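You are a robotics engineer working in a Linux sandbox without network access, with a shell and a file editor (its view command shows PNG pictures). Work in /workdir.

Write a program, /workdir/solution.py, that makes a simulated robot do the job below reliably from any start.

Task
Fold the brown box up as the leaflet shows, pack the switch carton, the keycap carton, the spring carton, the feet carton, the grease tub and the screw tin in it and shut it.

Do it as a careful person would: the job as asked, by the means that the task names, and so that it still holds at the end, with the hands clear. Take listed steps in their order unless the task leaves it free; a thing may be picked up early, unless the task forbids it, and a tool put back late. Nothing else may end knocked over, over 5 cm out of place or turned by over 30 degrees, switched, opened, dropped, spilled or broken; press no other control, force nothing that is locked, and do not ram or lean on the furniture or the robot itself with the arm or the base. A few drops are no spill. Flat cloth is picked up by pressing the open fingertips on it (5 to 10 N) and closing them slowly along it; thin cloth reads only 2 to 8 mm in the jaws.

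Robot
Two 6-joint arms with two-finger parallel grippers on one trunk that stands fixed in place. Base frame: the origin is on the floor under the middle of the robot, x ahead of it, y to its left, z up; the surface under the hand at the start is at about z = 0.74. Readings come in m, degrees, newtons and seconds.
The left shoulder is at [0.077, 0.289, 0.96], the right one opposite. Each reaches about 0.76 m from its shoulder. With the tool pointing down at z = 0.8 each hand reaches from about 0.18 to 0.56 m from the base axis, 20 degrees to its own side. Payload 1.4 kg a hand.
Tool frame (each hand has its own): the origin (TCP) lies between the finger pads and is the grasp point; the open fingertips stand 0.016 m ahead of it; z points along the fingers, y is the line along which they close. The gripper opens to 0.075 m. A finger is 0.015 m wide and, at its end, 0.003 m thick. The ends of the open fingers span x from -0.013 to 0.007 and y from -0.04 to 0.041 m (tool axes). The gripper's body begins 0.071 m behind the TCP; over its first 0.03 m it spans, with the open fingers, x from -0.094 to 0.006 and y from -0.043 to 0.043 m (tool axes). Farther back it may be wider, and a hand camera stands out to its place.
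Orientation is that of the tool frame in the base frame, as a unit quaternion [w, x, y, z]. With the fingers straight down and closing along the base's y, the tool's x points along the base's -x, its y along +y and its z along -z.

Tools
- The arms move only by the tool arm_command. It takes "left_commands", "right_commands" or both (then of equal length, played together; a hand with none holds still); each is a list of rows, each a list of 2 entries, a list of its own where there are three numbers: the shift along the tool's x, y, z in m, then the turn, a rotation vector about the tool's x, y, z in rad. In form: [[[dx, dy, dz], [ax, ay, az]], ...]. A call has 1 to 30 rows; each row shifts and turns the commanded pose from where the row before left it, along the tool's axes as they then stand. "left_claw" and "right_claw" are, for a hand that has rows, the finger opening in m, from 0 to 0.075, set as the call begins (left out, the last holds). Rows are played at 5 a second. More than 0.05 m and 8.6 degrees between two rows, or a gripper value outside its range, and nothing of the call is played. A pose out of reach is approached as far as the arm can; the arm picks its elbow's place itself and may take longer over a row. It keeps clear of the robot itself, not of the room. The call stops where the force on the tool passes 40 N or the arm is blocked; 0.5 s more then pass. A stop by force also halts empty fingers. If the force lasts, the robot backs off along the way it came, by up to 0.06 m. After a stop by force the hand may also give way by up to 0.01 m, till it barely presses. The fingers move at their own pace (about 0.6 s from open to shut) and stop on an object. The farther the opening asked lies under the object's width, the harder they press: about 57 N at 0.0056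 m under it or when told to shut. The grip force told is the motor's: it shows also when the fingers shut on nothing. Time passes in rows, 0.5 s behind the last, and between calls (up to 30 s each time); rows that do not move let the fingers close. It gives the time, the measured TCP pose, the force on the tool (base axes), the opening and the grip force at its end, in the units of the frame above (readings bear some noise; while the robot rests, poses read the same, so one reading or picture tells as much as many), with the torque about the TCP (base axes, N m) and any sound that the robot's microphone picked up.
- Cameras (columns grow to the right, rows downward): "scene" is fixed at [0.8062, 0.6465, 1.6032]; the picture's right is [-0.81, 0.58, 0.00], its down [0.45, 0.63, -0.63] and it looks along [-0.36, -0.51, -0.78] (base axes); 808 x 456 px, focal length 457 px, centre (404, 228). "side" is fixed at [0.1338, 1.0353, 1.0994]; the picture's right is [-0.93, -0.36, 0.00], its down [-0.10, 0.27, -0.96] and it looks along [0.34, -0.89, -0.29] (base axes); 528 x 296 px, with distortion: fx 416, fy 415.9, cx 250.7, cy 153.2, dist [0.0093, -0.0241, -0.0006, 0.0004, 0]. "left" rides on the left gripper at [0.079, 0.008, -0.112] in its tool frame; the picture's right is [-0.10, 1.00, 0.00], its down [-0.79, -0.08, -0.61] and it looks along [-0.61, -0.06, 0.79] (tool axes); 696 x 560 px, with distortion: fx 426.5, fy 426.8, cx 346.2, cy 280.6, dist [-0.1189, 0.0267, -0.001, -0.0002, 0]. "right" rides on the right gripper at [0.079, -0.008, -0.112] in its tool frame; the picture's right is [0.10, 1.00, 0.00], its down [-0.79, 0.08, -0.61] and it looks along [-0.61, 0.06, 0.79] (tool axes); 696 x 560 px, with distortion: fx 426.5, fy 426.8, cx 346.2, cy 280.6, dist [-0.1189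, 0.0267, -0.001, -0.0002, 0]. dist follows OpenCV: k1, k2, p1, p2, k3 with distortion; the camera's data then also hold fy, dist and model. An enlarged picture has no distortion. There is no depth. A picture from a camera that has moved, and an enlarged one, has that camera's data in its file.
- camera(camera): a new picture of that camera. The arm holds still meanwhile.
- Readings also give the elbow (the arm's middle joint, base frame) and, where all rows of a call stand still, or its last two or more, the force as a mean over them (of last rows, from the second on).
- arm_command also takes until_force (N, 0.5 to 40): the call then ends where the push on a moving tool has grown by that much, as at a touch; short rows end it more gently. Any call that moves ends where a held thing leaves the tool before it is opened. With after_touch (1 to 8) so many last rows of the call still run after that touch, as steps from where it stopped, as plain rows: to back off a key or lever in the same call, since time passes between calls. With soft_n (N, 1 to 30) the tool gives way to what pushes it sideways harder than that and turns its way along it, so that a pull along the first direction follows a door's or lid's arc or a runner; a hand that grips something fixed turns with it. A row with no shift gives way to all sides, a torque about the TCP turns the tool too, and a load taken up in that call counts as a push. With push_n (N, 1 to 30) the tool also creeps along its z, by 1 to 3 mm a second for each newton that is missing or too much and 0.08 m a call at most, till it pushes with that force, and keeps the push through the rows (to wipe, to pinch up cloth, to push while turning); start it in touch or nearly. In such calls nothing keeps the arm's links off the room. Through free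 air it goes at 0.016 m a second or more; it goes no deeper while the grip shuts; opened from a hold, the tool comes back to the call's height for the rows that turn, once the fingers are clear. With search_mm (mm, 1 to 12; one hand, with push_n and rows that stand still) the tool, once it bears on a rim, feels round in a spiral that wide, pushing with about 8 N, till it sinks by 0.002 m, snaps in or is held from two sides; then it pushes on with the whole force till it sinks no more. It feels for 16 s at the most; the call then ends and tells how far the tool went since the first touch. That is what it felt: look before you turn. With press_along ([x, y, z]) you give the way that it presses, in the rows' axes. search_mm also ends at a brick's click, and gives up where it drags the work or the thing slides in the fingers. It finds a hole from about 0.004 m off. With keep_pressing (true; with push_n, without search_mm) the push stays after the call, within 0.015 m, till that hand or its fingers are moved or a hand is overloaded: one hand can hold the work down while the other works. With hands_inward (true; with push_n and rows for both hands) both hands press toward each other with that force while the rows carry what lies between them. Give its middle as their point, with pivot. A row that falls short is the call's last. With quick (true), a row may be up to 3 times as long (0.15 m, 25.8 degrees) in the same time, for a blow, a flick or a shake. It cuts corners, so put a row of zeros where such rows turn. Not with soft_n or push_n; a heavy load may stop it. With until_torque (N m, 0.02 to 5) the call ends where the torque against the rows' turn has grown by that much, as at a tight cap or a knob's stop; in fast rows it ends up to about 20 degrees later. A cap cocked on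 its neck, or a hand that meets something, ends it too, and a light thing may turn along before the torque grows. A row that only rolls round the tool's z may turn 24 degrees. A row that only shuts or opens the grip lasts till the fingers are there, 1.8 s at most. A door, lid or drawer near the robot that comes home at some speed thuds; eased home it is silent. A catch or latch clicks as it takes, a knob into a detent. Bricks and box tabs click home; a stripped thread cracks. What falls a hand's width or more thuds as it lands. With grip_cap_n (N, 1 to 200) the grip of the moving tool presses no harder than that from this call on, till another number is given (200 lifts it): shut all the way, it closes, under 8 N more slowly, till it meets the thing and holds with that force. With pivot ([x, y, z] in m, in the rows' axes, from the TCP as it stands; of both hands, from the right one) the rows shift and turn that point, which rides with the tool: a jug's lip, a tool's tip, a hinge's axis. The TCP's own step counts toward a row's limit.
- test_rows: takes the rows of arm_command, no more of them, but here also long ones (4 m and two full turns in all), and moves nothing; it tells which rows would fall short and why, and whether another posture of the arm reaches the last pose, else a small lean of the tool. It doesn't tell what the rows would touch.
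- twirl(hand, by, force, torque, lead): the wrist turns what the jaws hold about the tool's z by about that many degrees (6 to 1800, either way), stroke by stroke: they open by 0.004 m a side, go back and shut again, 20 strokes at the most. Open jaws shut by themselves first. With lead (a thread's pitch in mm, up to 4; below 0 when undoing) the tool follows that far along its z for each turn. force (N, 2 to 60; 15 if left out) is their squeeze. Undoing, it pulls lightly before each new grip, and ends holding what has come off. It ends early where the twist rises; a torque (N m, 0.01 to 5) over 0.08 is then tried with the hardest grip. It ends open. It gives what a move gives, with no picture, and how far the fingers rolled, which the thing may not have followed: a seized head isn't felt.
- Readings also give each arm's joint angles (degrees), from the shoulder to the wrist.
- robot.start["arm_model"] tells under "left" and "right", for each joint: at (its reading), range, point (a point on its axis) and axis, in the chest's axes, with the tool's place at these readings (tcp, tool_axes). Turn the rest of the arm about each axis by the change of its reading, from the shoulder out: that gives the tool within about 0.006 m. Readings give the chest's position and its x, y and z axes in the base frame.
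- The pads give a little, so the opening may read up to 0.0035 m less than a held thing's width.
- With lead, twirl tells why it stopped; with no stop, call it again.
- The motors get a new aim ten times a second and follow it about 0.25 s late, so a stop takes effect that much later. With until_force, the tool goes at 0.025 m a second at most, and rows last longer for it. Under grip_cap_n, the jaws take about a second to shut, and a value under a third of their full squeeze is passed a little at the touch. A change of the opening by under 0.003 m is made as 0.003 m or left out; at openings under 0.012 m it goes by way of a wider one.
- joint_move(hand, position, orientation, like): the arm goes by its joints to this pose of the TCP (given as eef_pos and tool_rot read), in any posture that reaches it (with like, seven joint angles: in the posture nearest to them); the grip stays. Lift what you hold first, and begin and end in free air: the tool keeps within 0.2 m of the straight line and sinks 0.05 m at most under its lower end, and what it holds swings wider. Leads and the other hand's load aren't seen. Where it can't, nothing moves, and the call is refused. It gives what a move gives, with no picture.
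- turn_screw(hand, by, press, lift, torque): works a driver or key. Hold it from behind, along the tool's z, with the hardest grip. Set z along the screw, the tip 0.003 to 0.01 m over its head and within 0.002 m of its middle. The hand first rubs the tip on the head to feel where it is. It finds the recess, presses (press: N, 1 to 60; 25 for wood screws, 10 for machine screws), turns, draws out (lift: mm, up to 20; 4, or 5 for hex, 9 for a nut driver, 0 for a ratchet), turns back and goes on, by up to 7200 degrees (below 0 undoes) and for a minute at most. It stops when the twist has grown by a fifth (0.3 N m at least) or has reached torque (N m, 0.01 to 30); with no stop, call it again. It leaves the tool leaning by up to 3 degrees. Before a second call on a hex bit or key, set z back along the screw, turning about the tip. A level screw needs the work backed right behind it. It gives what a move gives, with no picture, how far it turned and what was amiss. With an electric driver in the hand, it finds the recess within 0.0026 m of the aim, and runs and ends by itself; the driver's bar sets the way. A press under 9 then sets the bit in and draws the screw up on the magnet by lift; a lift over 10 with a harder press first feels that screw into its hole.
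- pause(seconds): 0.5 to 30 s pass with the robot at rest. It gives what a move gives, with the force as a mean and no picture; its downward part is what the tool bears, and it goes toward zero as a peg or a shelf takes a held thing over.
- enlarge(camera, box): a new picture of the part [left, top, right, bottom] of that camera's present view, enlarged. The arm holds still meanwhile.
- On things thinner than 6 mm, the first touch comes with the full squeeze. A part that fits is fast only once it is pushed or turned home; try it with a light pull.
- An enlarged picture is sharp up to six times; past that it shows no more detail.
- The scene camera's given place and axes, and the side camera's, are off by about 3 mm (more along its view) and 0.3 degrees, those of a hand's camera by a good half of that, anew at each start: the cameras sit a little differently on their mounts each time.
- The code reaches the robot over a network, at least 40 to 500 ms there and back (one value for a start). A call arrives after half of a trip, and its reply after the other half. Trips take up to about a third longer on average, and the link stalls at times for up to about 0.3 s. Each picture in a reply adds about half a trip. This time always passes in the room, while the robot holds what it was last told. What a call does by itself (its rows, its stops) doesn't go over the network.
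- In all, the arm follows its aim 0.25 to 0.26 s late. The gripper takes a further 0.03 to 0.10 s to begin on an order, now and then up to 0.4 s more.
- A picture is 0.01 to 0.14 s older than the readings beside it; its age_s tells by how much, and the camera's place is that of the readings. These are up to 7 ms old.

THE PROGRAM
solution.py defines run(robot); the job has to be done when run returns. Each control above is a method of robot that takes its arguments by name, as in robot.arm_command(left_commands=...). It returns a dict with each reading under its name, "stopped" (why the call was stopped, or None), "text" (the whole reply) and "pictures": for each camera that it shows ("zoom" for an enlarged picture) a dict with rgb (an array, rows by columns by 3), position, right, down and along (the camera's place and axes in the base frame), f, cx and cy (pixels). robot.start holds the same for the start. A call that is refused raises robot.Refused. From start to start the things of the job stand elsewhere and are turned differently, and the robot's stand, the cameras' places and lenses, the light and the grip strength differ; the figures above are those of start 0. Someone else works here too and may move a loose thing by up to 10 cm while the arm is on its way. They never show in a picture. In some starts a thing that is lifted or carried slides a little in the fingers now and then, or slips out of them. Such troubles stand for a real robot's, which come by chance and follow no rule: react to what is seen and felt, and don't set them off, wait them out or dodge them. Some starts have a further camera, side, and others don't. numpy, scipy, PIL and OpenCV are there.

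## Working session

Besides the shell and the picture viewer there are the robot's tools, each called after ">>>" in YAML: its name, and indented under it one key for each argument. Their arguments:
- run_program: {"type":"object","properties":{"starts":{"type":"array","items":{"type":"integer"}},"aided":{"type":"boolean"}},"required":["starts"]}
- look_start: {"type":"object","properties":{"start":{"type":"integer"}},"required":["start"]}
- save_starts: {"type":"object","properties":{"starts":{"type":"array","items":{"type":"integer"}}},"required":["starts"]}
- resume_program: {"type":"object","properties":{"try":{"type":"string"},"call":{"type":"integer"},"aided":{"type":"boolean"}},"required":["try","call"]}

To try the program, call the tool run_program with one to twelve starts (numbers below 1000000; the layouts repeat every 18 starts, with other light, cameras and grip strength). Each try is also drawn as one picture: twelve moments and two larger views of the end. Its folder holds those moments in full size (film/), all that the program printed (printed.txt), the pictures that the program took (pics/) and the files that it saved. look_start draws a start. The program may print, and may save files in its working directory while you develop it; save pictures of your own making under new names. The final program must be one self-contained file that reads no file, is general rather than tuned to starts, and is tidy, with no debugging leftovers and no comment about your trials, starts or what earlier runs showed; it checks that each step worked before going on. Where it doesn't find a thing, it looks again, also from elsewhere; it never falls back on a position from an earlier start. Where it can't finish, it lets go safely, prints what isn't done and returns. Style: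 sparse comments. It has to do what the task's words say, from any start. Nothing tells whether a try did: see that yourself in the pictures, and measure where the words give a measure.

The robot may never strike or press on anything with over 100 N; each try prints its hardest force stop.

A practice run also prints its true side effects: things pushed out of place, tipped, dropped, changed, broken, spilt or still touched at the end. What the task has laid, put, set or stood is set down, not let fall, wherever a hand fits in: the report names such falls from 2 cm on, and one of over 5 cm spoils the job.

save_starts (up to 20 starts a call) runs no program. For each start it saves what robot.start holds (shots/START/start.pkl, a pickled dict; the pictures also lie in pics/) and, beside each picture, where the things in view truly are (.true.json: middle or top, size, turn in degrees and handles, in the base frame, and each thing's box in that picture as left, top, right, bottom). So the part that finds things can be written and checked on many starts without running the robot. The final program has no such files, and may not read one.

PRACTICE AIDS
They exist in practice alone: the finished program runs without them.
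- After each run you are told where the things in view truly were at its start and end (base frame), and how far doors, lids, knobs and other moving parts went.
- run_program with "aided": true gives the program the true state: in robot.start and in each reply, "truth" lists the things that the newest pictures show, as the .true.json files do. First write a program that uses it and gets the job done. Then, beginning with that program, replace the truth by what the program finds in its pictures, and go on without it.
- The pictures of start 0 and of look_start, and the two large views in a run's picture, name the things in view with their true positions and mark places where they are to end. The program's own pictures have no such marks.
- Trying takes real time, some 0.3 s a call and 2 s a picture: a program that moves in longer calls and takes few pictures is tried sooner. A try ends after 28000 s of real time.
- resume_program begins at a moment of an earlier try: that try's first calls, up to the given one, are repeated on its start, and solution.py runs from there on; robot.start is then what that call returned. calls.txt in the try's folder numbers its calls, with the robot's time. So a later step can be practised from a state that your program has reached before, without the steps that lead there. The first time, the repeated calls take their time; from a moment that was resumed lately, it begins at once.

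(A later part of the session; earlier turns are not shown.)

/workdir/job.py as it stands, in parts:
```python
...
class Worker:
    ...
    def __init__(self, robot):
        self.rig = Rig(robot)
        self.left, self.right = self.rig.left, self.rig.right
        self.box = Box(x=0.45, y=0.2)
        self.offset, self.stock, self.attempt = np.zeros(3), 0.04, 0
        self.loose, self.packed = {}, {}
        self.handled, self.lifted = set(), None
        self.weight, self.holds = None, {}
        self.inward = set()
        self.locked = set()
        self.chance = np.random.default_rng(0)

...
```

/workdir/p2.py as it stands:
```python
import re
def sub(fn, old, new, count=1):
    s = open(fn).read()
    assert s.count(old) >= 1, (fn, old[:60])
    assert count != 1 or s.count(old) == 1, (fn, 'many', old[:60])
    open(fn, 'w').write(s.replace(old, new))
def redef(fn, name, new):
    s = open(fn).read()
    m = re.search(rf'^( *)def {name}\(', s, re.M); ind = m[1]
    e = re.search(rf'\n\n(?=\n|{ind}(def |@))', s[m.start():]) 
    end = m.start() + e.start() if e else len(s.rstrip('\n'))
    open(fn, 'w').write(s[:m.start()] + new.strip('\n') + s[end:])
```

```bash
cd /workdir && ls runs/107_start325 | grep -v "look\|shot\|ck_" | head -30; grep -n "^\[" runs/107_start325/log.txt | cut -c1-170 | tail -32
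```

```text
calls.txt
film
film.png
log.txt
pics
printed.txt
sheet0.png
sheet1.png
sheet2.png
sheet3.png
solution.py
things607.pkl
things609.pkl
things630.pkl
things632.pkl
things654.pkl
things656.pkl
things679.pkl
things681.pkl
things702.pkl
things704.pkl
things720.pkl
things722.pkl
things747.pkl
things749.pkl
things751.pkl
things753.pkl
things755.pkl
things757.pkl
things759.pkl
90:[12] near back ear 152.0 | x 0.3941 y 0.2137 yaw -11.5 z 0.742 tilt 0 nbe=151 near=87 ffe=-13 inner=1 front=-2 nfe=90
97:[13] far front ear 152.0 | x 0.3946 y 0.2164 yaw -10.9 z 0.745 tilt 1 ffe=153 far=87 inner=1 rim=1 nfe=90 front=-1 fbe=-13 back=-1
103:[14] far back ear 152.0 | x 0.3890 y 0.2208 yaw -9.1 z 0.742 tilt 0 fbe=150 far=85 inner=1 nfe=90 front=-1 ffe=90
116:[15] front up | x 0.3829 y 0.1955 yaw -5.4 z 0.743 tilt 1 inner=2 nbe=89 rim=3 near=88 front=85 nfe=90 ffe=90
125:[16] 195 | x 0.3925 y 0.1163 yaw 1.7 z 0.741 tilt 0 rim=75 inner=16 front=91 nbe=89 near=87 nfe=98 ffe=98
127:[17] 225 | x 0.3920 y 0.1161 yaw 1.6 z 0.742 tilt 0 inner=64 rim=73 front=88 nbe=89 near=87 nfe=89 ffe=90 far=87
134:[18] in | x 0.3787 y 0.1194 yaw 1.9 z 0.743 tilt 1 front=90 inner=116 rim=64 nfe=90 ffe=90 near=88 far=88 nbe=89
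140:[19] top | x 0.3769 y 0.1175 yaw 1.9 z 0.742 tilt 0 front=90 inner=106 rim=74 ffe=90 nfe=90 far=88 near=88 fbe=88
143:[20] let go | x 0.3769 y 0.1176 yaw 1.9 z 0.742 tilt 0 rim=83 ffe=90 nfe=90 inner=96 front=90 far=89 near=89 fbe=88
147:[21] trouble | x 0.3766 y 0.1171 yaw 1.7 z 0.742 tilt 0 rim=89 ffe=90 nfe=90 inner=90 front=90 far=89 near=89 fbe=88
164:[22] back up | x 0.3942 y 0.1206 yaw 2.8 z 0.743 tilt 1 inner=92 front=90 rim=89 tuck=6 nfe=90 ffe=90 lid=14 near=89
175:[23] near wing 150.0 | x 0.4211 y 0.1130 yaw 13.3 z 0.741 tilt 0 inner=92 front=90 rim=88 near wing=148 nfe=90 ffe=90 tuck=1 lid=30
183:[24] far wing 160.0 | x 0.3762 y 0.1289 yaw 51.4 z 0.742 tilt 0 inner=92 front=90 rim=88 far wing=158 nfe=90 ffe=90 tuck=-17 lid=29
192:[25] tuck | x 0.4181 y 0.1101 yaw 12.8 z 0.741 tilt 0 inner=92 front=90 rim=88 tuck=108 nfe=90 lid=27 ffe=90 near wing=88
229:[26] dropped spring carton | x 0.3819 y 0.1151 yaw -3.5 z 0.741 tilt 0 rim=87 fbe=89 far=89 inner=93 front=90 nbe=85 back=13 ffe=90
235:[27] trouble | x 0.3820 y 0.1152 yaw -3.5 z 0.741 tilt 0 fbe=89 nbe=85 back=13 rim=87 far=89 near=91 inner=93 front=90
254:[28] trouble | x 0.3828 y 0.1152 yaw -3.5 z 0.741 tilt 0 front=90 rim=87 inner=93 nfe=90 ffe=90 near=91 far=89
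265:[29] dropped feet carton | x 0.3828 y 0.1152 yaw -3.5 z 0.741 tilt 0 rim=87 nfe=90 inner=93 front=90 near=91 ffe=90 nbe=85 far=89
271:[30] trouble | x 0.3828 y 0.1152 yaw -3.5 z 0.741 tilt 0 near=91 rim=87 nfe=90 inner=93 front=90 nbe=85 ffe=90 back=13
313:[31] dropped screw tin | x 0.3828 y 0.1152 yaw -3.5 z 0.741 tilt 0 rim=87 inner=93 near=91 front=90 nfe=90 nbe=85 ffe=90 far=89
319:[32] trouble | x 0.3828 y 0.1152 yaw -3.5 z 0.741 tilt 0 rim=87 inner=93 front=90 ffe=90 nfe=90 far=89 near=91 fbe=89
337:[33] lower 23 | x 0.3602 y 0.1114 yaw 12.8 z 0.742 tilt 1 front=90 inner=93 back=90 rim=86 lid=44 ffe=90 nbe=90 nfe=90
340:[34] tucking | x 0.3746 y 0.1148 yaw 30.7 z 0.742 tilt 0 tuck=64 back=86 rim=86 nbe=89 lid=76 inner=93 front=90 fbe=89
343:[35] tucking | x 0.3778 y 0.0973 yaw 33.2 z 0.741 tilt 0 back=90 rim=86 tuck=39 lid=86 inner=93 front=90 nbe=90 nfe=90
346:[36] tucking | x 0.3778 y 0.0969 yaw 33.2 z 0.741 tilt 0 back=90 rim=86 tuck=37 lid=86 inner=93 front=90 nbe=90 nfe=90
354:[37] trouble | x 0.3803 y 0.0910 yaw 33.6 z 0.741 tilt 0 nfe=90 rim=86 near=90 front=90 inner=93 near wing=88 tuck=54
362:[38] trouble | x 0.3802 y 0.0911 yaw 33.7 z 0.741 tilt 0 tuck=54 lid=50 far wing=94 nfe=90 rim=86 near=90 near wing=88
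370:[39] trouble | x 0.3802 y 0.0911 yaw 33.7 z 0.741 tilt 0 tuck=54 lid=50 far wing=94 nfe=90 rim=86 near=90 near wing=88
378:[40] trouble | x 0.3802 y 0.0911 yaw 33.7 z 0.741 tilt 0 tuck=54 lid=50 far wing=94 nfe=90 rim=86 near=90 near wing=88
386:[41] trouble | x 0.3802 y 0.0911 yaw 33.7 z 0.741 tilt 0 tuck=54 lid=50 far wing=94 nfe=90 rim=86 near=90 near wing=88
394:[42] trouble | x 0.3802 y 0.0911 yaw 33.7 z 0.741 tilt 0 tuck=54 lid=50 far wing=94 nfe=90 rim=86 near=90 near wing=88
397:[43] end | x 0.3803 y 0.0910 yaw 33.6 z 0.741 tilt 0 nfe=90 rim=86 near=90 front=90 inner=93 near wing=88 tuck=54
```

```bash
cd /workdir && sed -n 322,400p runs/107_start325/log.txt | cut -c1-220; grep -n "    def " fold.py
```

```text
look 822 0.66/404  err -0.1 -1.2 0.0 rim=82/87 inner=98/93
things 824   swi P 1.09 [1, 1, -2] -1 key P 1.11 [4, -1, -2] -2 spr P 1.07 [0, 0, -2] -1 fee P 0.44 [2, 13, -2] 1 gre P 1.26 [-1, -1, -2] scr L 1.25 [-4, -8, -2]
choose the screw tin right (60, 15, np.float64(0.06)) -0.2 of 32
choose a place for the screw tin right <<run_path>.Thing object at 0x 26.4 of 20
things 826 screw tin  scr L 1.26 [-1, -1, -2]
     right tip [-16.7  -6.6   1.7] lag [ 4.2  3.1 -3.3] push [0. 0. 0.] F [-1.3 -2.   1.8] open 34.8 grip 16.5
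choose a place for the screw tin right <<run_path>.Thing object at 0x 39.6 of 119
look 837 0.66/368 0.50/120 [-0.9 -0.5 -0.8] err -0.2 -1.9 -0.0 rim=82/87 inner=98/93
     right tip [  6.3 -15.7   0.9] lag [ 2.3  2.3 -3.7] push [0. 0. 0.] F [1.4 0.9 3.5] open 34.8 grip 15.9
things 847 screw tin  scr P 1.08 [0, -1, -2]
CHECKPOINT 12 call 847
choose the foot of the box right (0, 1, 40) -2.6 of 17
look 851 0.66/404 0.48/114 [ 1.3 -0.4  2.6] err -0.1 -1.3 -0.0 rim=82/87 inner=98/93
choose the lid's back left (-20, 1, 66) -1.7 of 8
   TEXT 857 left hand out of reach, approached as far as the arm can: row 25 (row 25: the arm would meet the robot's body; short by 0.004 m and 4.0 degrees)
[33] lower 23 | x 0.3602 y 0.1114 yaw 12.8 z 0.742 tilt 1 front=90 inner=93 back=90 rim=86 lid=44 ffe=90 nbe=90 nfe=90
     left tip [-51.8  51.7  63.6] lag [-51.8 -16.4 -10.1] push [0. 0. 3.] F [-1.5  8.4  0.1] open 68.2 grip 2.0
choose the tuck right (0, 1) -7.5 of 5
[34] tucking | x 0.3746 y 0.1148 yaw 30.7 z 0.742 tilt 0 tuck=64 back=86 rim=86 nbe=89 lid=76 inner=93 front=90 fbe=89
     right tip [ 29.9 -52.5  99.7] lag [29.9 -1.2  3.4] push [ 0.   5.7 -2.5] F [ 2.7 -8.6  3.9] open 0.0 grip 0.3
     left tip [-64.2  36.9  54.5] lag [-64.2 -18.9 -11. ] push [-0. -5.  2.] F [-2.4  8.2  2.5] open 68.4 grip 1.8
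[35] tucking | x 0.3778 y 0.0973 yaw 33.2 z 0.741 tilt 0 back=90 rim=86 tuck=39 lid=86 inner=93 front=90 nbe=90 nfe=90
     right tip [  4.6 -60.4  62.5] lag [4.6 6.9 1.7] push [ 0.   0.  -2.3] F [-1.   0.   3.7] open 0.0 grip 0.1
     left tip [-52.6  24.7  52. ] lag [-52.6 -24.3  -2.3] push [0. 0. 2.] F [-0.6  4.5  4.8] open 68.0 grip 0.1
[36] tucking | x 0.3778 y 0.0969 yaw 33.2 z 0.741 tilt 0 back=90 rim=86 tuck=37 lid=86 inner=93 front=90 nbe=90 nfe=90
     right tip [  4.7 -60.9  61.8] lag [4.7 6.4 1. ] push [ 0.   0.  -2.8] F [-0.5 -0.7  3.8] open 0.0 grip 0.1
     left tip [-52.5  24.4  52. ] lag [-52.5 -24.6  -2.3] push [0. 0. 2.] F [-1.5  2.7  4.1] open 68.0 grip 0.2
     left tip [-50.8  20.7  54.3] lag [-50.8 -27.3   5.5] push [ 0.   0.  -2.2] F [-2.7  5.7 19.6] open 67.8 grip 0.2
choose a place to look from right [[-0.5987 -0.7915 0.1228 0.3 ] -8.5 of 365
astray ['lid', 'tuck'] [ 49.29 355.  ] [ 65.03 486.  ]
look 982 0.09/212 0.21/143 [0.2 0.2 0.5] err 0.1 23.1 -37.5 rim=82/86 inner=98/93 back=80/? lid=76/? tuck=90/54
TROUBLE shutting the box the lid doesn't stay shut
[37] trouble | x 0.3803 y 0.0910 yaw 33.6 z 0.741 tilt 0 nfe=90 rim=86 near=90 front=90 inner=93 near wing=88 tuck=54
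     left tip [-350.4  395.7  203.2] lag [-2.3  0.9  0.2] push [0. 0. 0.] F [0.6 0.2 0.1] open 68.0 grip 0.1
     right tip [ -54.9 -323.2  244.4] lag [ 5.7  2.7 -2.8] push [0. 0. 0.] F [ 0.9 -0.   1.4] open 0.0 grip 0.1
choose a place to look from left [[-0.5417 0.6428 0.5417 0.27 ] 4.5 of 353
choose a place to look from right [[-0.1228 -0.9848 0.1228 0.3 ] -1.3 of 364
astray ['lid'] [ 91.98 585.  ] [116.43 687.  ]
look 993 0.15/212 0.15/199 0.18/174 [-0.8 -0.4 -0.1] err -7.1 14.4 -37.4 rim=82/86 back=70/? lid=87/50 tuck=104/54
TROUBLE shutting the box the box doesn't look as expected
[38] trouble | x 0.3802 y 0.0911 yaw 33.7 z 0.741 tilt 0 tuck=54 lid=50 far wing=94 nfe=90 rim=86 near=90 near wing=88
     left tip [-123.   290.8  255.6] lag [ 0.2  0.7 -0.7] push [0. 0. 0.] F [-0.1  0.9  0.7] open 75.0 grip 0.0
     right tip [ -56.2 -325.7  244.5] lag [ 4.8  2.3 -2.4] push [0. 0. 0.] F [ 0.6 -0.1  0.6] open 20.0 grip 0.0
choose a place to look from left [[-0.5417 0.6428 0.5417 0.27 ] 4.7 of 353
choose a place to look from right [[-0.1228 -0.9848 0.1228 0.3 ] -1.3 of 365
astray ['lid'] [ 95.92 557.  ] [102.27 676.  ]
look 1005 0.17/177 0.20/190 0.15/190 [-0.5 -0.4  0.6] err -7.8 12.8 -36.6 rim=82/86 back=76/? lid=88/50 tuck=62/54
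TROUBLE shutting the box the box doesn't look as expected
[39] trouble | x 0.3802 y 0.0911 yaw 33.7 z 0.741 tilt 0 tuck=54 lid=50 far wing=94 nfe=90 rim=86 near=90 near wing=88
     left tip [-122.9  291.6  256.4] lag [-0.4  0.1 -1.9] push [0. 0. 0.] F [ 0.1  0.4 -0.2] open 75.0 grip 0.0
     right tip [ -55.7 -326.3  245.1] lag [ 4.5  1.7 -2.2] push [0. 0. 0.] F [0.8 0.5 0.9] open 40.0 grip 0.0
choose a place to look from left [[-0.5417 0.6428 0.5417 0.27 ] 4.5 of 353
choose a place to look from right [[-0.1228 -0.9848 0.1228 0.3 ] -1.3 of 363
astray ['lid'] [ 94.36 544.  ] [117.01 744.  ]
look 1017 0.15/184 0.17/198 0.20/162 [-0.4 -0.2  0.2] err -6.5 13.9 -36.6 rim=82/86 back=73/? lid=85/50 tuck=68/54
TROUBLE shutting the box the box doesn't look as expected
[40] trouble | x 0.3802 y 0.0911 yaw 33.7 z 0.741 tilt 0 tuck=54 lid=50 far wing=94 nfe=90 rim=86 near=90 near wing=88
     left tip [-122.9  288.5  253.8] lag [-0.1 -3.4 -3.3] push [0. 0. 0.] F [ 0.2  0.8 -0.1] open 75.0 grip 0.0
     right tip [ -57.3 -325.3  243.8] lag [ 4.5  2.5 -3.6] push [0. 0. 0.] F [ 1.4  0.3 -0.5] open 60.1 grip 0.1
choose a place to look from left [[-0.5417 0.6428 0.5417 0.27 ] 4.7 of 353
choose a place to look from right [[-0.1228 -0.9848 0.1228 0.3 ] -1.3 of 365
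astray ['lid'] [ 83.07 545.  ] [ 88.14 561.  ]
look 1029 0.13/183 0.17/199 0.15/163 [-0.7 -0.2 -0.1] err -5.6 12.5 -37.1 rim=82/86 back=69/? lid=88/50 tuck=68/54
TROUBLE shutting the box the box doesn't look as expected
[41] trouble | x 0.3802 y 0.0911 yaw 33.7 z 0.741 tilt 0 tuck=54 lid=50 far wing=94 nfe=90 rim=86 near=90 near wing=88
     left tip [-123.7  290.7  254.6] lag [-0.5 -1.  -2.6] push [0. 0. 0.] F [-0.3 -0.3 -0.3] open 75.0 grip 0.1
     right tip [ -54.1 -325.5  244.9] lag [ 6.5  2.1 -2.8] push [0. 0. 0.] F [ 1.5 -0.3  0.6] open 75.0 grip 0.0
choose a place to look from left [[-0.5417 0.6428 0.5417 0.27 ] 4.7 of 353
choose a place to look from right [[-0.1228 -0.9848 0.1228 0.3 ] -1.3 of 365
astray ['lid'] [ 99.51 574.  ] [101.62 665.  ]
look 1041 0.15/216 0.19/195 0.19/163 [-0.5 -0.   0.3] err -7.4 16.8 -36.9 rim=82/86 back=72/? lid=86/50 tuck=61/54
TROUBLE shutting the box the box doesn't look as expected
[42] trouble | x 0.3802 y 0.0911 yaw 33.7 z 0.741 tilt 0 tuck=54 lid=50 far wing=94 nfe=90 rim=86 near=90 near wing=88
     left tip [-123.7  289.9  254.1] lag [-1.  -2.  -3.8] push [0. 0. 0.] F [ 0.1  1.1 -0.2] open 75.0 grip 0.2
     right tip [ -54.6 -326.   244.1] lag [ 5.9  1.8 -3.6] push [0. 0. 0.] F [ 0.7 -0.2  0.4] open 75.0 grip 0.0
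[43] end | x 0.3803 y 0.0910 yaw 33.6 z 0.741 tilt 0 nfe=90 rim=86 near=90 front=90 inner=93 near wing=88 tuck=54
57:    def __init__(self, name, r, along, slant, flip, inset=0.0):
60:    def __repr__(self):
63:    def tool(self, box, back=0.0, aside=0.0):
76:    def inland(self, along=0.0):
80:    def drag(self):
89:            def tool(way, lift=0.0):
109:    def hook(self):
113:        def tool(way, opening, degrees, lift=0.0):
117:        def jaws(first):
152:    def doubt(self, name, degrees):
155:    def grips(self, arm):
158:    def pinch(self, grasps, plans, aheads=(0,), arms=None, spots=None, avoid=None, also=()):
165:        def onset(grasp, ahead, back):
200:    def check_holds(self):
205:    def steer(self, arms, box, pushes=None, step=0.01, degrees=4.0):
216:    def release(self, arm):
221:    def carry(self, arm, place):
234:    def bring(self, station, within=0.015):
254:    def hold(self, arm, station, force=10):
273:    def overbend(self, arm, name, to, rest):
281:    def lever(self):
301:    def side(self, name, station):
336:    def sides(self):
341:    def bend(self, name, grasps, least, angles, aheads=(0,), yields=(), **more):
357:    def ears(self):
372:    def front(self):
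402:    def roll(self):
406:        def shape(angle):
414:        def hand(angle):
418:        def tool(way, angle=0.0, back=0.0):
450:    def clamp(self):
454:        def tool(slant, inward=0.0, lean=0.0, height=12.0):
476:    def seat(self):
480:        def tool(way, lift=0.0):
513:    def wall(self):
536:    def back(self):
565:    def wings(self):
574:    def tuck(self):
595:    def unhand(self):
604:    def poke(self, point, lean, way, opening=0.0):
609:    def prop(self):
613:        def tool(way, off):
625:    def cradle(self, way, box, off=0.0):
632:    def lower(self):
652:    def insert(self, hold):
658:        def tool(way, box, off=0.0):
684:    def close(self, hold):
697:    def shut(self):
```

View /workdir/runs/107_start325/sheet2.png

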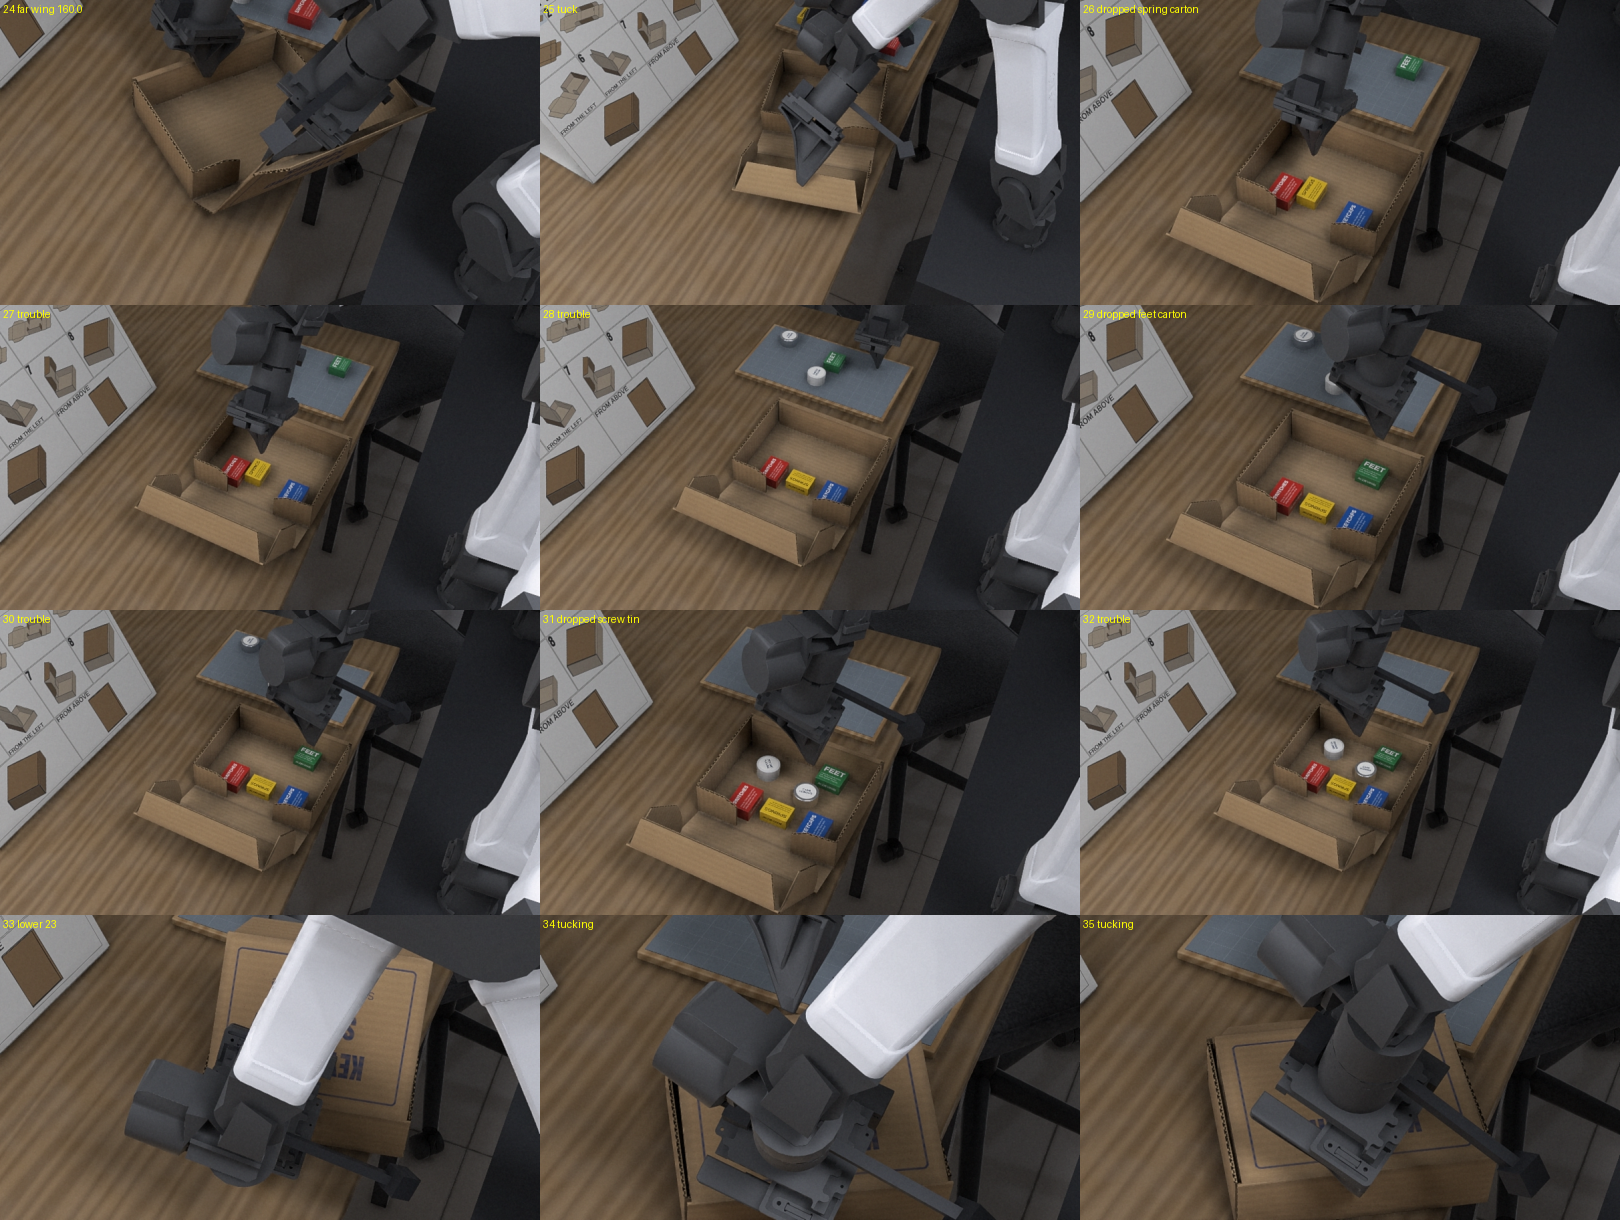

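```bash
cd /workdir && cp pack_v5.py pack.py && python3 - <<'EOF'
from p2 import *
sub('job.py','''        self.loose, self.packed = {}, {}
        self.handled, self.lifted = set(), None
''','''        self.loose, self.packed, self.handled = {}, {}, set()
''')
EOF
sed -n 595,718p fold.py; sed -n 319,354p job.py
```

```text
    def unhand(self):
        """The right hand leaves the box where it is to be packed and shut."""
        self.rest(self.left, inward=False)
        self.make_room()
        if self.right in self.holds:
            self.carry(self.right, stationed(self.box, "packing"))
            self.release(self.right)
            self.look(self.right)

    def poke(self, point, lean, way, opening=0.0):
        """The pose in which the front finger touches a point, leaning toward the box's back; way is slant and flip."""
        R = self.box.frame[:3, :3] @ rot(EX, lean) @ rot(EY, way[0]) @ frame(-EZ, way[1] * EY)
        return at(1000 * point, R, TIP - EY * way[1] * opening / 2)

    def prop(self):
        """The right hand plants its shut fingers on the table against the front, so that the box can't slide that way."""
        arm = self.right

        def tool(way, off):
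            return self.poke(apply(self.box.frame, np.array([0, -86 - off, off - 1.5]) / 1000), way[2], way)

        options = [(0.1 * abs(way[0]) + 0.3 * abs(way[2] - 50), arm, way, [(tool(way, off), 0, self.box) for off in (35, 2)])
                   for way in itertools.product((0, 15, -15, 30, -30), (1, -1), (40, 50, 58))]
        way = self.choose(options, ["table", "base", "front"] + ["board"] * self.attempt, "the foot of the box")[1]
        arm.contact = TIP
        self.approach(arm, lambda: (tool(way, 35), 0.0))
        self.rig.move(arm, tool(way, 6), tool(way, 0), step=0.008)
        self.rig.press(arm, -9 * EZ, 4)
        self.weight = arm

    def cradle(self, way, box, off=0.0):
        """The pose with one fingertip on the lid and the other, if the hand can lean that far, behind the back wall."""
        r = max(67 - 10 * math.cos(math.radians(box["lid"])), np.interp(box["back"] + box["lid"], (45, 105), (136, 55)))
        upper = face(box, "lid", r, off)
        span = (upper - face(box, "back", 43, off)) @ box.frame[:3, :3]
        return self.poke(upper, -min(way[2], math.degrees(math.atan2(span[2], -span[1]))), way, spread(box))

    def lower(self):
        """The left hand rights the back wall, then leads the wings in between the sides."""
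        rig, arm, loose = self.rig, self.left, self.box
        corners = [loose] + [loose.but(back=max(back, loose["back"]), lid=max(lid, loose["lid"]))
                             for back, lid in ((68, 48), (90, 32), (90, 32), (90, 61), (90, 61))]
        states = [blend(a, b, (i + 1) / n) for a, b, n in zip(corners, corners[1:], (12, 8, 4, 11, 2)) for i in range(n)]
        options = [(0.2 * abs(way[0]) + 0.5 * abs(way[2] - 66), arm, way,
                    [(self.cradle(way, loose, 15), spread(loose), loose)]
                    + [(self.cradle(way, box), spread(box), box) for box in states[::4] + [loose.but(back=90, lid=90, tuck=90)]])
                   for way in itertools.product((0, 10, -10, 20, -20, 30, -30), (1, -1), (56, 60, 66))]
        way = self.choose(options, ("back", "lid", "tuck"), "the lid's back")[1]
        arm.contact = TIP
        self.travel(arm, self.cradle(way, loose, 15), spread(loose))
        rig.move(arm, self.cradle(way, loose), step=0.008)
        for i, box in enumerate(states):
            rig.track(arm, self.cradle(way, box, 1), [(-loose.frame[:3, 1], 0, np.interp(box["lid"], (50, 61), (4, 1.5))), (EZ, -5, 3)], spread(box))
            if i in (23,): snap(self, f'lower {i}', (0, 50, 60), 0.3); state(self, arm)
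        self.box = states[-1]
        return way

    def insert(self, hold):
        """A right fingertip folds the tuck and guides it while the left hand lowers it in behind the inner wall."""
        rig, left, right = self.rig, self.left, self.right
        self.unweigh()
        folded, entered, deep = (self.box.but(lid=lid, tuck=tuck) for lid, tuck in ((61, 124), (78, 108), (83, 103)))

        def tool(way, box, off=0.0):
            return self.poke(face(box, "tuck", np.interp(box["lid"], (61, 66, 78), (31, 26, 24)), off), 45, way)

        options = [(0.1 * abs(way[0]), right, way, [(tool(way, self.box, 25), 0, self.box)] + [(tool(way, box), 0, box) for box in (folded, entered)])
                   for way in itertools.product((0, 10, -10, 20, -20), (1, -1))]
        way = self.choose(options, ("tuck", "lid", "rim", "inner", "front"), "the tuck")[1]
        self.travel(right, tool(way, self.box, 25), 0.0)
        inward = self.box.frame[:3, 1]
        rig.move(right, tool(way, self.box, 4), step=0.006)
        for a, b, n in ((self.box, folded, 12), (folded, folded, 2), (folded, deep, 11), (deep, deep, 3)):
            for u in np.arange(1, n + 1) / n:
                box = blend(a, b, u)
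                rig.track(left, self.cradle(hold, box, 2), [(inward, -7, -0.9 * inward @ right.push), (EZ, -11, 2)])
                # The fingertip goes down no faster than the lid does, or it would slip under the tuck's edge.
                lid = box["lid"] - math.degrees(max(left.miss[2], 0) / 0.065)
                box = blend(folded, entered, np.clip((lid - 61) / 17, 0, 1)) if b is deep else box
                rig.track(right, tool(way, box), [(inward, 0, 7), (EZ, -3, 0)])
            if a is not self.box: snap(self, 'tucking', (0, -40, 60), 0.25); state(self, right); state(self, left)
            if inward @ right.miss < -0.011:
                raise Trouble("the tuck doesn't go in")
        if left.miss[2] > 0.008:
            raise Trouble("the lid doesn't follow the tuck")
        self.box = deep
        rig.play({right: [right.goal] * 4}, pushes={right: 0 * EZ, left: left.push * EZ})
        self.withdraw(right, 0.025)

    def close(self, hold):
        """The left hand presses the lid level."""
        rig, arm = self.rig, self.left
        for lid in np.linspace(self.box["lid"], 90, 9):
            rig.track(arm, self.cradle(hold, self.box.but(lid=lid)), [(EZ, -10, 2)])
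        state(self, arm)
        if arm.miss[2] > 0.012:
            raise Trouble("the lid doesn't go down")
        self.box.update(lid=90, tuck=90)
        self.pause(15)
        rig.press(arm, 0 * EZ, 4)
        self.withdraw(arm)

    def shut(self):
        if self.box["back"] + self.box["lid"] > 176:
            return
        self.tuck()
        self.unhand()
        self.bring("packing", 0.03)
        self.prop()
        hold = self.lower()
        if self.box["lid"] < 76:
            self.insert(hold)
        self.unweigh()
        self.close(hold)
        self.rest(self.left)
        self.rest(self.right)
        self.pause(10)
        sprung = self.box.but(back=50, lid=50, tuck=62)
        with contextlib.suppress(Trouble):
            self.look(self.right, afar=True, back=LOST, lid=4, tuck=4)
            if self.box["back"] + self.box["lid"] > 176:
                return
        self.box = sprung
        raise Trouble("the lid doesn't stay shut")
    def overview(self, room=1.7):
        corners = np.concatenate([apply(T, PANELS[name][3]) for name, T in self.box.panels().items()])
        middle = (corners.min(0) + corners.max(0)) / 2
        return self.rig.picture("scene", middle, room * np.linalg.norm(corners - middle, axis=1).max())

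    def look(self, *arms, afar=False, **spreads):
        """Finds the box and its creases anew, given how unsure they are; corrects the arms' idea of their poses, too.

        With afar, each of the arms first goes to where its camera shows the whole box."""
        free = {name: 2 for name in NAMES[1:] if self.box[name] and name not in self.locked}
        free.update(dict(x=0.006, y=0.006, yaw=2.0), **dict(z=0.002, roll=1.0) if self.box["roll"] else {})
        free.update(spreads)
        for grasp in self.holds.values():
            free.pop(grasp.name, None)
        place = {key: free[key] for key in PLACE if key in free}
        sure = [name for name in NAMES if all(free.get(crease, 0) < 8 for crease in lineage(name))]
        views, loose = [self.overview(1.7 + 0.4 * afar)], [None]
        box = locate(views[0], self.box, place, sure)
        for arm in arms:
            if afar:
                self.travel(arm, self.vantage(arm, spreads or ["base"]))
            arm.fix = np.eye(4)
            views.append(self.rig.picture(arm.name))
            loose.append((0.002, 0.5, arm.now[:3, 3]))
            if afar and not box:
                box = locate(views[-1], self.box, place, sure)
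        box, starts = box or self.box, [view.T for view in views]
        self.box, report = refit(views, box, free, loose)
        for arm, view, start in zip(arms, views[1:], starts[1:]):
            arm.fix = view.T @ inv(start)
        check(self, views, report, spreads, arms[0] if arms else None)
        if tally(report)[1] > 30 and share(report) < 0.35:
            self.box = box
            raise Trouble("the box doesn't look as expected")
        return report
```

```bash
cd /workdir && awk '/CHECKPOINT 12/{f=1} f' runs/107_start327/log.txt | grep -v "left tip\|right tip\|place to look" | cut -c1-200 | head -70; sed -n 96,300p act.py
```

```text
CHECKPOINT 12 call 859
choose the foot of the box right (0, 1, 40) 2.2 of 19
look 862 0.59/200 0.33/112 [ 0.1  0.  -0.3] err -8.1 6.2 0.9 rim=82/88 inner=98/91
choose the lid's back left (-20, 1, 66) -3.5 of 8
[37] lower 23 | x 0.3906 y 0.1009 yaw -5.2 z 0.741 tilt 0 front=90 inner=91 rim=88 back=83 lid=43 ffe=90 nfe=90 nbe=90
choose the tuck right (0, 1) -7.5 of 6
[38] tucking | x 0.3906 y 0.0931 yaw -5.2 z 0.741 tilt 0 tuck=116 back=90 rim=88 lid=51 inner=91 front=90 nbe=90 fbe=90
[39] tucking | x 0.3876 y 0.0727 yaw -5.2 z 0.741 tilt 0 tuck=143 rim=88 back=90 lid=62 inner=91 front=90 nbe=90 fbe=90
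[40] tucking | x 0.3879 y 0.0723 yaw -5.3 z 0.741 tilt 0 tuck=143 rim=88 back=90 lid=63 inner=91 front=90 nbe=90 fbe=90
TROUBLE shutting the box the lid doesn't follow the tuck
[41] trouble | x 0.3879 y 0.0723 yaw -5.3 z 0.741 tilt 0 tuck=143 rim=88 back=90 lid=63 inner=91 front=90 nbe=90 fbe=90
look 984 0.65/243 0.42/161 0.45/291 [-0.6  0.3 -0.3] err -8.0 3.8 0.8 rim=82/88 inner=98/91 back=49/? lid=50/47 tuck=89/89
choose the front panel left ((22, 0, 0, -1), 0.0, [{'x': n -3.0 of 94
look 989 0.55/195 0.44/119 [ 0.2  0.6 -1.3] err -7.7 3.8 0.8 rim=82/88 inner=98/91
look 1004 0.57/209 0.48/84 [-0.1 -0.3 -1.4] err -8.1 4.1 0.6 rim=82/87 inner=98/92
choose the foot of the box right (0, 1, 50) -6.9 of 19
look 1008 0.56/232 0.54/104 [0.1 0.5 2.9] err -8.5 4.1 0.5 rim=82/87 inner=98/92
choose the lid's back left (0, 1, 66) -5.8 of 13
[42] lower 23 | x 0.3882 y 0.0989 yaw -5.2 z 0.741 tilt 0 front=90 inner=92 rim=87 lid=58 back=81 nfe=90 ffe=90 nbe=89
choose the tuck right (0, 1) -7.5 of 6
[43] tucking | x 0.3880 y 0.0993 yaw -5.1 z 0.741 tilt 0 tuck=120 lid=65 back=84 rim=87 inner=92 front=90 nbe=89 fbe=89
[44] tucking | x 0.3882 y 0.0999 yaw -5.2 z 0.741 tilt 0 tuck=112 rim=87 inner=92 front=90 lid=82 back=87 nfe=90 nbe=89
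[45] tucking | x 0.3882 y 0.0999 yaw -5.2 z 0.741 tilt 0 rim=87 tuck=111 inner=92 front=90 back=87 lid=83 nfe=90 nbe=89
look 1137 0.66/229 0.50/249 [-0.1 -1.5  1. ] err -8.0 3.3 0.5 rim=82/87 back=54/53 lid=55/56 tuck=92/88
TROUBLE shutting the box the lid doesn't stay shut
[46] trouble | x 0.3851 y 0.0995 yaw -4.1 z 0.741 tilt 0 near wing=88 tuck=88 lid=56 near=89 nbe=88 nfe=90 rim=87 back=53
look 1148 0.64/242 0.51/191 0.53/267 [-0.1 -0.1 -0.5] err -7.8 3.7 0.4 rim=82/87 back=52/? lid=58/56 tuck=89/88
choose the foot of the box right (0, 1, 50) -6.9 of 18
look 1152 0.71/159 0.48/106 [0.5 0.3 1.8] err -8.0 0.4 0.6 rim=82/87 inner=98/92
choose the lid's back left (0, 1, 66) -7.5 of 14
[47] lower 23 | x 0.3857 y 0.0909 yaw -4.6 z 0.741 tilt 0 front=90 inner=92 rim=87 back=85 lid=69 nfe=90 ffe=90 nbe=90
choose the tuck right (0, 1) -7.5 of 5
[48] tucking | x 0.3865 y 0.0907 yaw -4.6 z 0.741 tilt 0 tuck=120 lid=66 back=84 rim=87 inner=92 front=90 nbe=89 fbe=89
[49] tucking | x 0.3868 y 0.0911 yaw -4.8 z 0.741 tilt 0 rim=87 tuck=113 inner=92 front=90 back=87 lid=84 nfe=90 nbe=89
[50] tucking | x 0.3868 y 0.0911 yaw -4.8 z 0.741 tilt 0 rim=87 tuck=111 inner=92 front=90 back=87 lid=84 nfe=90 nbe=89
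look 1280 0.58/228 0.39/252 [ 0.1 -0.4  0.7] err -8.4 3.1 0.6 rim=82/87 back=51/53 lid=59/56 tuck=88/88
TROUBLE shutting the box the lid doesn't stay shut
[51] trouble | x 0.3851 y 0.0915 yaw -4.1 z 0.741 tilt 0 near wing=88 tuck=88 lid=56 near=90 nbe=89 nfe=90 back=53 rim=87
look 1291 0.61/241 0.50/194 0.42/267 [ 0.2 -0.5  0.4] err -8.2 3.7 0.5 rim=82/87 inner=98/92 back=52/? lid=58/56 tuck=89/88
choose the front panel left ((22, 0, 0, -1), 0.0, [{'x': n -7.5 of 104
look 1296 0.59/199 0.45/108 [ 0.4  0.6 -1.2] err -8.6 3.5 0.7 rim=82/87 inner=98/92
look 1313 0.59/204 0.51/123 [-0.6 -1.5 -1.4] err -9.0 3.9 0.7 rim=82/87 inner=98/92
choose the foot of the box right (0, 1, 50) -6.9 of 19
look 1317 0.51/217 0.43/107 [0.4 0.3 2. ] err -8.0 1.2 0.7 rim=82/87 inner=98/92
choose the lid's back left (0, 1, 66) -7.5 of 14
[52] lower 23 | x 0.3891 y 0.0947 yaw -5.3 z 0.741 tilt 0 front=90 inner=92 rim=87 back=84 lid=66 nfe=90 ffe=90 nbe=90
choose the tuck right (0, 1) -7.5 of 6
[53] tucking | x 0.3892 y 0.0949 yaw -5.2 z 0.741 tilt 0 tuck=118 lid=65 back=84 rim=87 inner=92 front=90 nbe=89 fbe=89
[54] tucking | x 0.3894 y 0.0968 yaw -5.5 z 0.741 tilt 0 rim=87 tuck=109 inner=92 front=90 lid=82 back=87 nfe=90 nbe=89
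[55] tucking | x 0.3894 y 0.0968 yaw -5.5 z 0.741 tilt 0 rim=87 tuck=108 inner=92 front=90 lid=83 back=87 nfe=90 nbe=89
look 1446 0.62/229 0.47/250 [ 0.  -0.7  1. ] err -7.9 3.1 0.7 rim=82/87 back=56/53 lid=54/56 tuck=93/88
TROUBLE shutting the box the lid doesn't stay shut
[56] trouble | x 0.3872 y 0.0968 yaw -4.7 z 0.741 tilt 0 near wing=88 tuck=88 lid=56 near=89 nbe=88 nfe=90 rim=87 back=53
look 1457 0.60/242 0.50/193 0.44/264 [-0.4 -0.5 -0.7] err -8.3 3.2 0.4 rim=82/87 back=53/? lid=57/56 tuck=90/88
choose the foot of the box right (0, 1, 50) -6.9 of 18
look 1461 0.64/158 0.48/109 [ 0.7 -1.   2. ] err -7.7 0.2 0.7 rim=82/87 inner=98/92
choose the lid's back left (0, 1, 66) -7.5 of 14
[57] lower 23 | x 0.3889 y 0.0879 yaw -5.3 z 0.742 tilt 1 front=90 inner=92 rim=87 back=84 lid=68 nfe=90 ffe=90 nbe=89
choose the tuck right (0, 1) -7.5 of 5
[58] tucking | x 0.3899 y 0.0878 yaw -5.7 z 0.741 tilt 0 tuck=121 lid=66 back=84 rim=87 inner=92 front=90 nbe=89 fbe=89
[59] tucking | x 0.3901 y 0.0888 yaw -5.7 z 0.741 tilt 0 tuck=113 rim=87 inner=92 front=90 lid=82 back=87 nfe=90 nbe=89
[60] tucking | x 0.3901 y 0.0888 yaw -5.7 z 0.741 tilt 0 rim=87 tuck=112 inner=92 front=90 lid=83 back=87 nfe=90 nbe=90
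look 1589 0.58/221 0.39/252 [ 0.4 -0.1  0.7] err -7.1 3.2 0.7 rim=82/87 back=59/53 lid=50/56 tuck=97/88
TROUBLE shutting the box the lid doesn't stay shut
[61] trouble | x 0.3880 y 0.0897 yaw -5.0 z 0.741 tilt 0 near wing=88 tuck=88 lid=56 near=90 nbe=89 nfe=90 back=53 rim=87
look 1600 0.58/242 0.47/218 0.50/269 [-0.1 -0.1  1.3] err -8.0 3.3 0.8 rim=82/87 inner=98/92 back=55/? lid=55/56 tuck=92/88
choose the front panel left ((22, 0, 0, -1), 0.0, [{'x': n -7.5 of 104
look 1605 0.59/200 0.55/128 [ 1.2  1.  -0.8] err -8.7 3.6 0.7 rim=82/87 inner=98/92
look 1622 0.58/201 0.69/96 [ 0.6 -1.2 -1.3] err -8.9 3.6 0.7 rim=82/87 inner=98/92
choose the foot of the box right (0, 1, 50) -6.9 of 19
    def miss(self):
        """Where the touching point is, seen from its goal."""
        return apply(self.now, self.contact) - apply(self.goal, self.contact)

    def joints(self, T):
        return self.chain.guess(inv(self.fix) @ T) - self.zero

    def room(self, q):
        """Degrees left to the nearest joint limit."""
        low, high = self.chain.limits.T
        return math.degrees(min((q - low).min(), (high - q).min(), (q[2] + self.zero[2] - 0.5) / 2))

    def plan(self, path):
        """The joints for each pose of a path, which may also hold joints."""
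        out = []
        for T in path:
            if T.ndim == 1:
                out.append(T)
                continue
            q = self.joints(T)
            if self.room(q) < 0.5:
                raise Trouble(f"the {self.name} hand can't reach {np.round(T[:3, 3], 3)}")
            out.append(self.chain.solve(inv(self.fix) @ T, q + self.zero) - self.zero)
        return out

    def lag(self):
        """How far each joint trails its aim; the shoulder's friction grows with the reach."""
        wrist = apply(self.chain.links(self.want)[3], self.chain.points[3])
        reach = np.linalg.norm((wrist - self.chain.points[0])[:2])
        return np.radians([0.22, np.interp(reach, [0.22, 0.48], [0.35, 1.05]), 0.5, 0.4, 0.38, 0.42])

    def aim(self):
        """The pose to command: the wanted joints, led by their lag and bent by the wanted push."""
        T, J = self.chain.jacobian(self.want + self.zero)
        torque = J.T @ np.r_[self.push, np.cross(T[:3, :3] @ self.contact, self.push)]
        T = self.chain.forward(np.clip(self.want + self.lead + torque / STIFFNESS, *(self.chain.limits + [0.01, -0.01]).T))
        clear = apply(T, BODY) - PLATFORM
        return shifted(T, -EX * min(0, 0.003 + clear[clear[:, 2] < 0, 0].min(initial=0)))

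    def give(self, way):
        """How far the touching point gives for each newton along a way."""
        T, J = self.chain.jacobian(self.want + self.zero)
        J = J[:3] + np.cross(J[3:].T, T[:3, :3] @ self.contact).T
        return J / STIFFNESS @ J.T @ way

    def missing(self, way):
        """The push along a way that would make up for how far the touching point trails its goal."""
        return -way @ self.miss / (way @ self.give(way))

    def bow(self):
        """How far the aim lies from the wanted pose."""
        return np.linalg.norm(self.aim()[:3, 3] - self.chain.forward(self.want)[:3, 3])

    def advance(self, q, push):
        lag = self.lag()
        self.lead = np.clip(self.lead + 2 * (q - self.want), -lag, lag)
        self.want, self.push = q, np.array(push, float)
        return self.aim()

    def bones(self, q):
        """The arm's middle line, from its foot to the wrist's motor."""
        chain, links = self.chain, self.chain.links(q + self.zero)
        points = (0, chain.points[0]), (1, chain.points[1]), (2, chain.points[2]), (2, chain.knee), (3, chain.points[3]), \
            (5, apply(chain.tool, chain.wrist)), (3, chain.motor)
        return apply(self.fix, [apply(links[j], point) for j, point in points])

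    def solids(self, q):
        ball, joints = block(*[(-0.04, 0.04)] * 3), self.bones(q)
        return [apply(self.true(q), part) for part in hand_solids(self.opening, 0.006) + [CAMERA]] + [
            np.r_[a + ball, b + ball] for a, b in zip(joints[:-1], joints[1:])]

    def cloud(self, q, opening):
        """Points on the fingers and their load, points on the rest of the hand, and points along the arm's bones."""
        T, joints = self.true(q), self.bones(q)
        fingers = np.r_[FINGER + EY * opening / 2, (FINGER + EY * opening / 2) * [1, -1, 1], self.load]
        return apply(T, fingers), apply(T, BODY), spine(joints)

    def hull(self, poses=None):
        """What the arm takes up now, or at all these poses."""
        postures = [self.q] if poses is None else map(self.joints, poses)
        fingers, body, bones = map(np.concatenate, zip(*[self.cloud(q, self.claw) for q in postures]))
        return [(cKDTree(np.r_[fingers[::4], body]), 0.0), (cKDTree(bones), BONE)]


class Rig:
    """Moves both arms by true poses and takes pictures."""

    def __init__(self, robot):
        self.robot = robot
        self.arms = {name: Arm(name, robot.start) for name in OTHER}
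        self.left, self.right = self.arms["left"], self.arms["right"]
        self.fixed = {name: View(picture) for name, picture in robot.start["pictures"].items() if name not in OTHER}
        self.reply, self.clicks = None, 0

    def call(self, control, **arguments):
        try:
            reply = getattr(self.robot, control)(**arguments)
        except self.robot.Refused as refusal:
            for arm in self.arms.values():
                arm.restart()
                arm.adrift = True
            raise Trouble(f"a call was refused: {refusal}") from refusal
        if "left_eef_pos" in reply:
            self.reply = reply
            self.clicks += sum(line.count("click") for line in reply["text"].splitlines() if line.startswith("heard"))
            for arm in self.arms.values():
                arm.update(reply)
        return reply

    def send(self, aims, claws, **options):
        """Plays commanded poses, a list for each moving arm."""
        for arm, claw in claws.items():
            arm.claw = claw
        arguments = {arm.name + "_claw": float(claw) for arm, claw in claws.items()}
        aims = list(zip(*[[(arm, T) for T in poses] for arm, poses in aims.items()]))
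        while aims:
            rows, reached = {arm: [] for arm, _ in aims[0]}, []
            while aims and len(reached) < 30:
                n = max(len(line(arm.told, T, 0.048, 8.3)) for arm, T in aims[0])
                reached.append([(arm, between(arm.told, T, 1 / n)) for arm, T in aims[0]])
                for arm, T in reached[-1]:
                    d, arm.told = inv(arm.told) @ T, T
                    rows[arm].append([d[:3, 3].tolist(), rotvec(d[:3, :3]).tolist()])
                del aims[:n == 1]
            reply = self.call("arm_command", **{arm.name + "_commands": rows[arm] for arm in rows}, **arguments, **options)
            arguments = {}
            short = [max(float(m) / 0.012, float(degrees) / 6) for m, degrees in re.findall(SHORTFALL, reply["text"])]
            parted = re.search(PARTING, reply["stopped"] or "")
            # Open jaws that only lean on the card may lose touch with it for a moment.
            harmless = parted and self.arms[parted[2]].claw > 0
            if parted and not harmless:
                self.arms[parted[2]].load = np.zeros((0, 3))
            for arm in rows:
                arm.adrift |= bool(reply["stopped"] or short)
                if harmless:
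                    arm.told = arm.chain.forward(arm.q)
                elif reply["stopped"] or max(short, default=0) > 1:
                    arm.restart()
            if harmless:
                aims = reached[min(int(parted[1]), len(reached)) - 1:] + aims
            elif reply["stopped"] or max(short, default=0) > 1:
                raise Trouble(f"a move was stopped: {reply['stopped'] or 'out of reach'}")

    def play(self, paths, claws=None, pushes=None, **options):
        """Follows a list of true poses with each arm in paths, a pose a row.

        pushes gives an arm's force on the work: one to ramp to, or one for each row."""
        claws, pushes = claws or {}, pushes or {}
        plans = {arm: arm.plan(path) for arm, path in paths.items()}
        plans.update({arm: [arm.want] for arm in list(claws) + list(pushes) if arm not in plans})
        n = max(map(len, plans.values()))
        for arm, plan in plans.items():
            push = np.array(pushes.get(arm, arm.push), float)
            push = list(np.linspace(arm.push, push, len(plan) + 1)[1:] if push.ndim == 1 else push)
            plans[arm] = list(zip(plan + plan[-1:] * (n - len(plan)), push + push[-1:] * (n - len(push))))
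        aims = {arm: [] for arm in plans}
        for i in range(n):
            for arm, plan in plans.items():
                aims[arm].append(arm.advance(*plan[i]))
            # A long call whose aim lies far beyond the touch would count as a blocked arm.
            if i == n - 1 or any(len(aims[arm]) > 1 and arm.bow() > 0.048 for arm in plans):
                self.send(aims, claws, **options)
                aims, claws = {arm: [] for arm in plans}, {}

    def move(self, arm, *goals, step=0.03, degrees=7.0, claw=None, push=None, **options):
        path = [arm.goal]
        for T in goals:
            path += line(path[-1], T, step, degrees)
        self.play({arm: path[1:]}, {} if claw is None else {arm: claw}, {} if push is None else {arm: push}, **options)

    def press(self, arm, push, rows=2):
        self.play({arm: [arm.goal] * rows}, pushes={arm: push})

    def track(self, arm, T, ways, claw=None, share=0.0):
        """One step against the card's spring; along each of ways (direction, least, most) the push grows by what was missing.

        The other hand pushes back with a share of that."""
        push = sum(way * np.clip(way @ arm.push + 0.6 * arm.missing(way), least, most) for way, least, most in ways)
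        other, pushes = self.arms[OTHER[arm.name]], {arm: push}
        if share:
            pushes[other] = np.r_[-share * push[:2], other.push[2]]
        self.play({arm: [T]}, {} if claw is None else {arm: claw}, pushes)

    def grip(self, arm, claw, rows=3, **options):
        self.send({arm: [arm.told] * rows}, {arm: claw}, **options)

    def settle(self, arm, within=0.0008, tries=4):
        """In free air: works off what the joints' friction has left."""
        for _ in range(tries):
            if np.linalg.norm(arm.miss) < within:
                break
            miss = arm.want - arm.q
            way = np.sign(miss) * (np.abs(miss) > 0.001)
            held = (arm.lead + miss) * way
            arm.lead = np.where(way == 0, arm.lead, way * np.maximum(held, 0.6 * arm.lag()))
            self.send({arm: [arm.aim()] * 2}, {})

    def swing(self, arm, T):
        """By the joints, through free air; also tells the arm its aim afresh."""
        q = arm.plan([T])[0]
        aim = arm.chain.forward(q)
        self.call("joint_move", hand=arm.name, position=aim[:3, 3].tolist(), orientation=to_quat(aim[:3, :3]),
                  like=np.degrees(np.insert(q, 2, 0)).tolist())
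        arm.restart(q)
        arm.adrift = False
```

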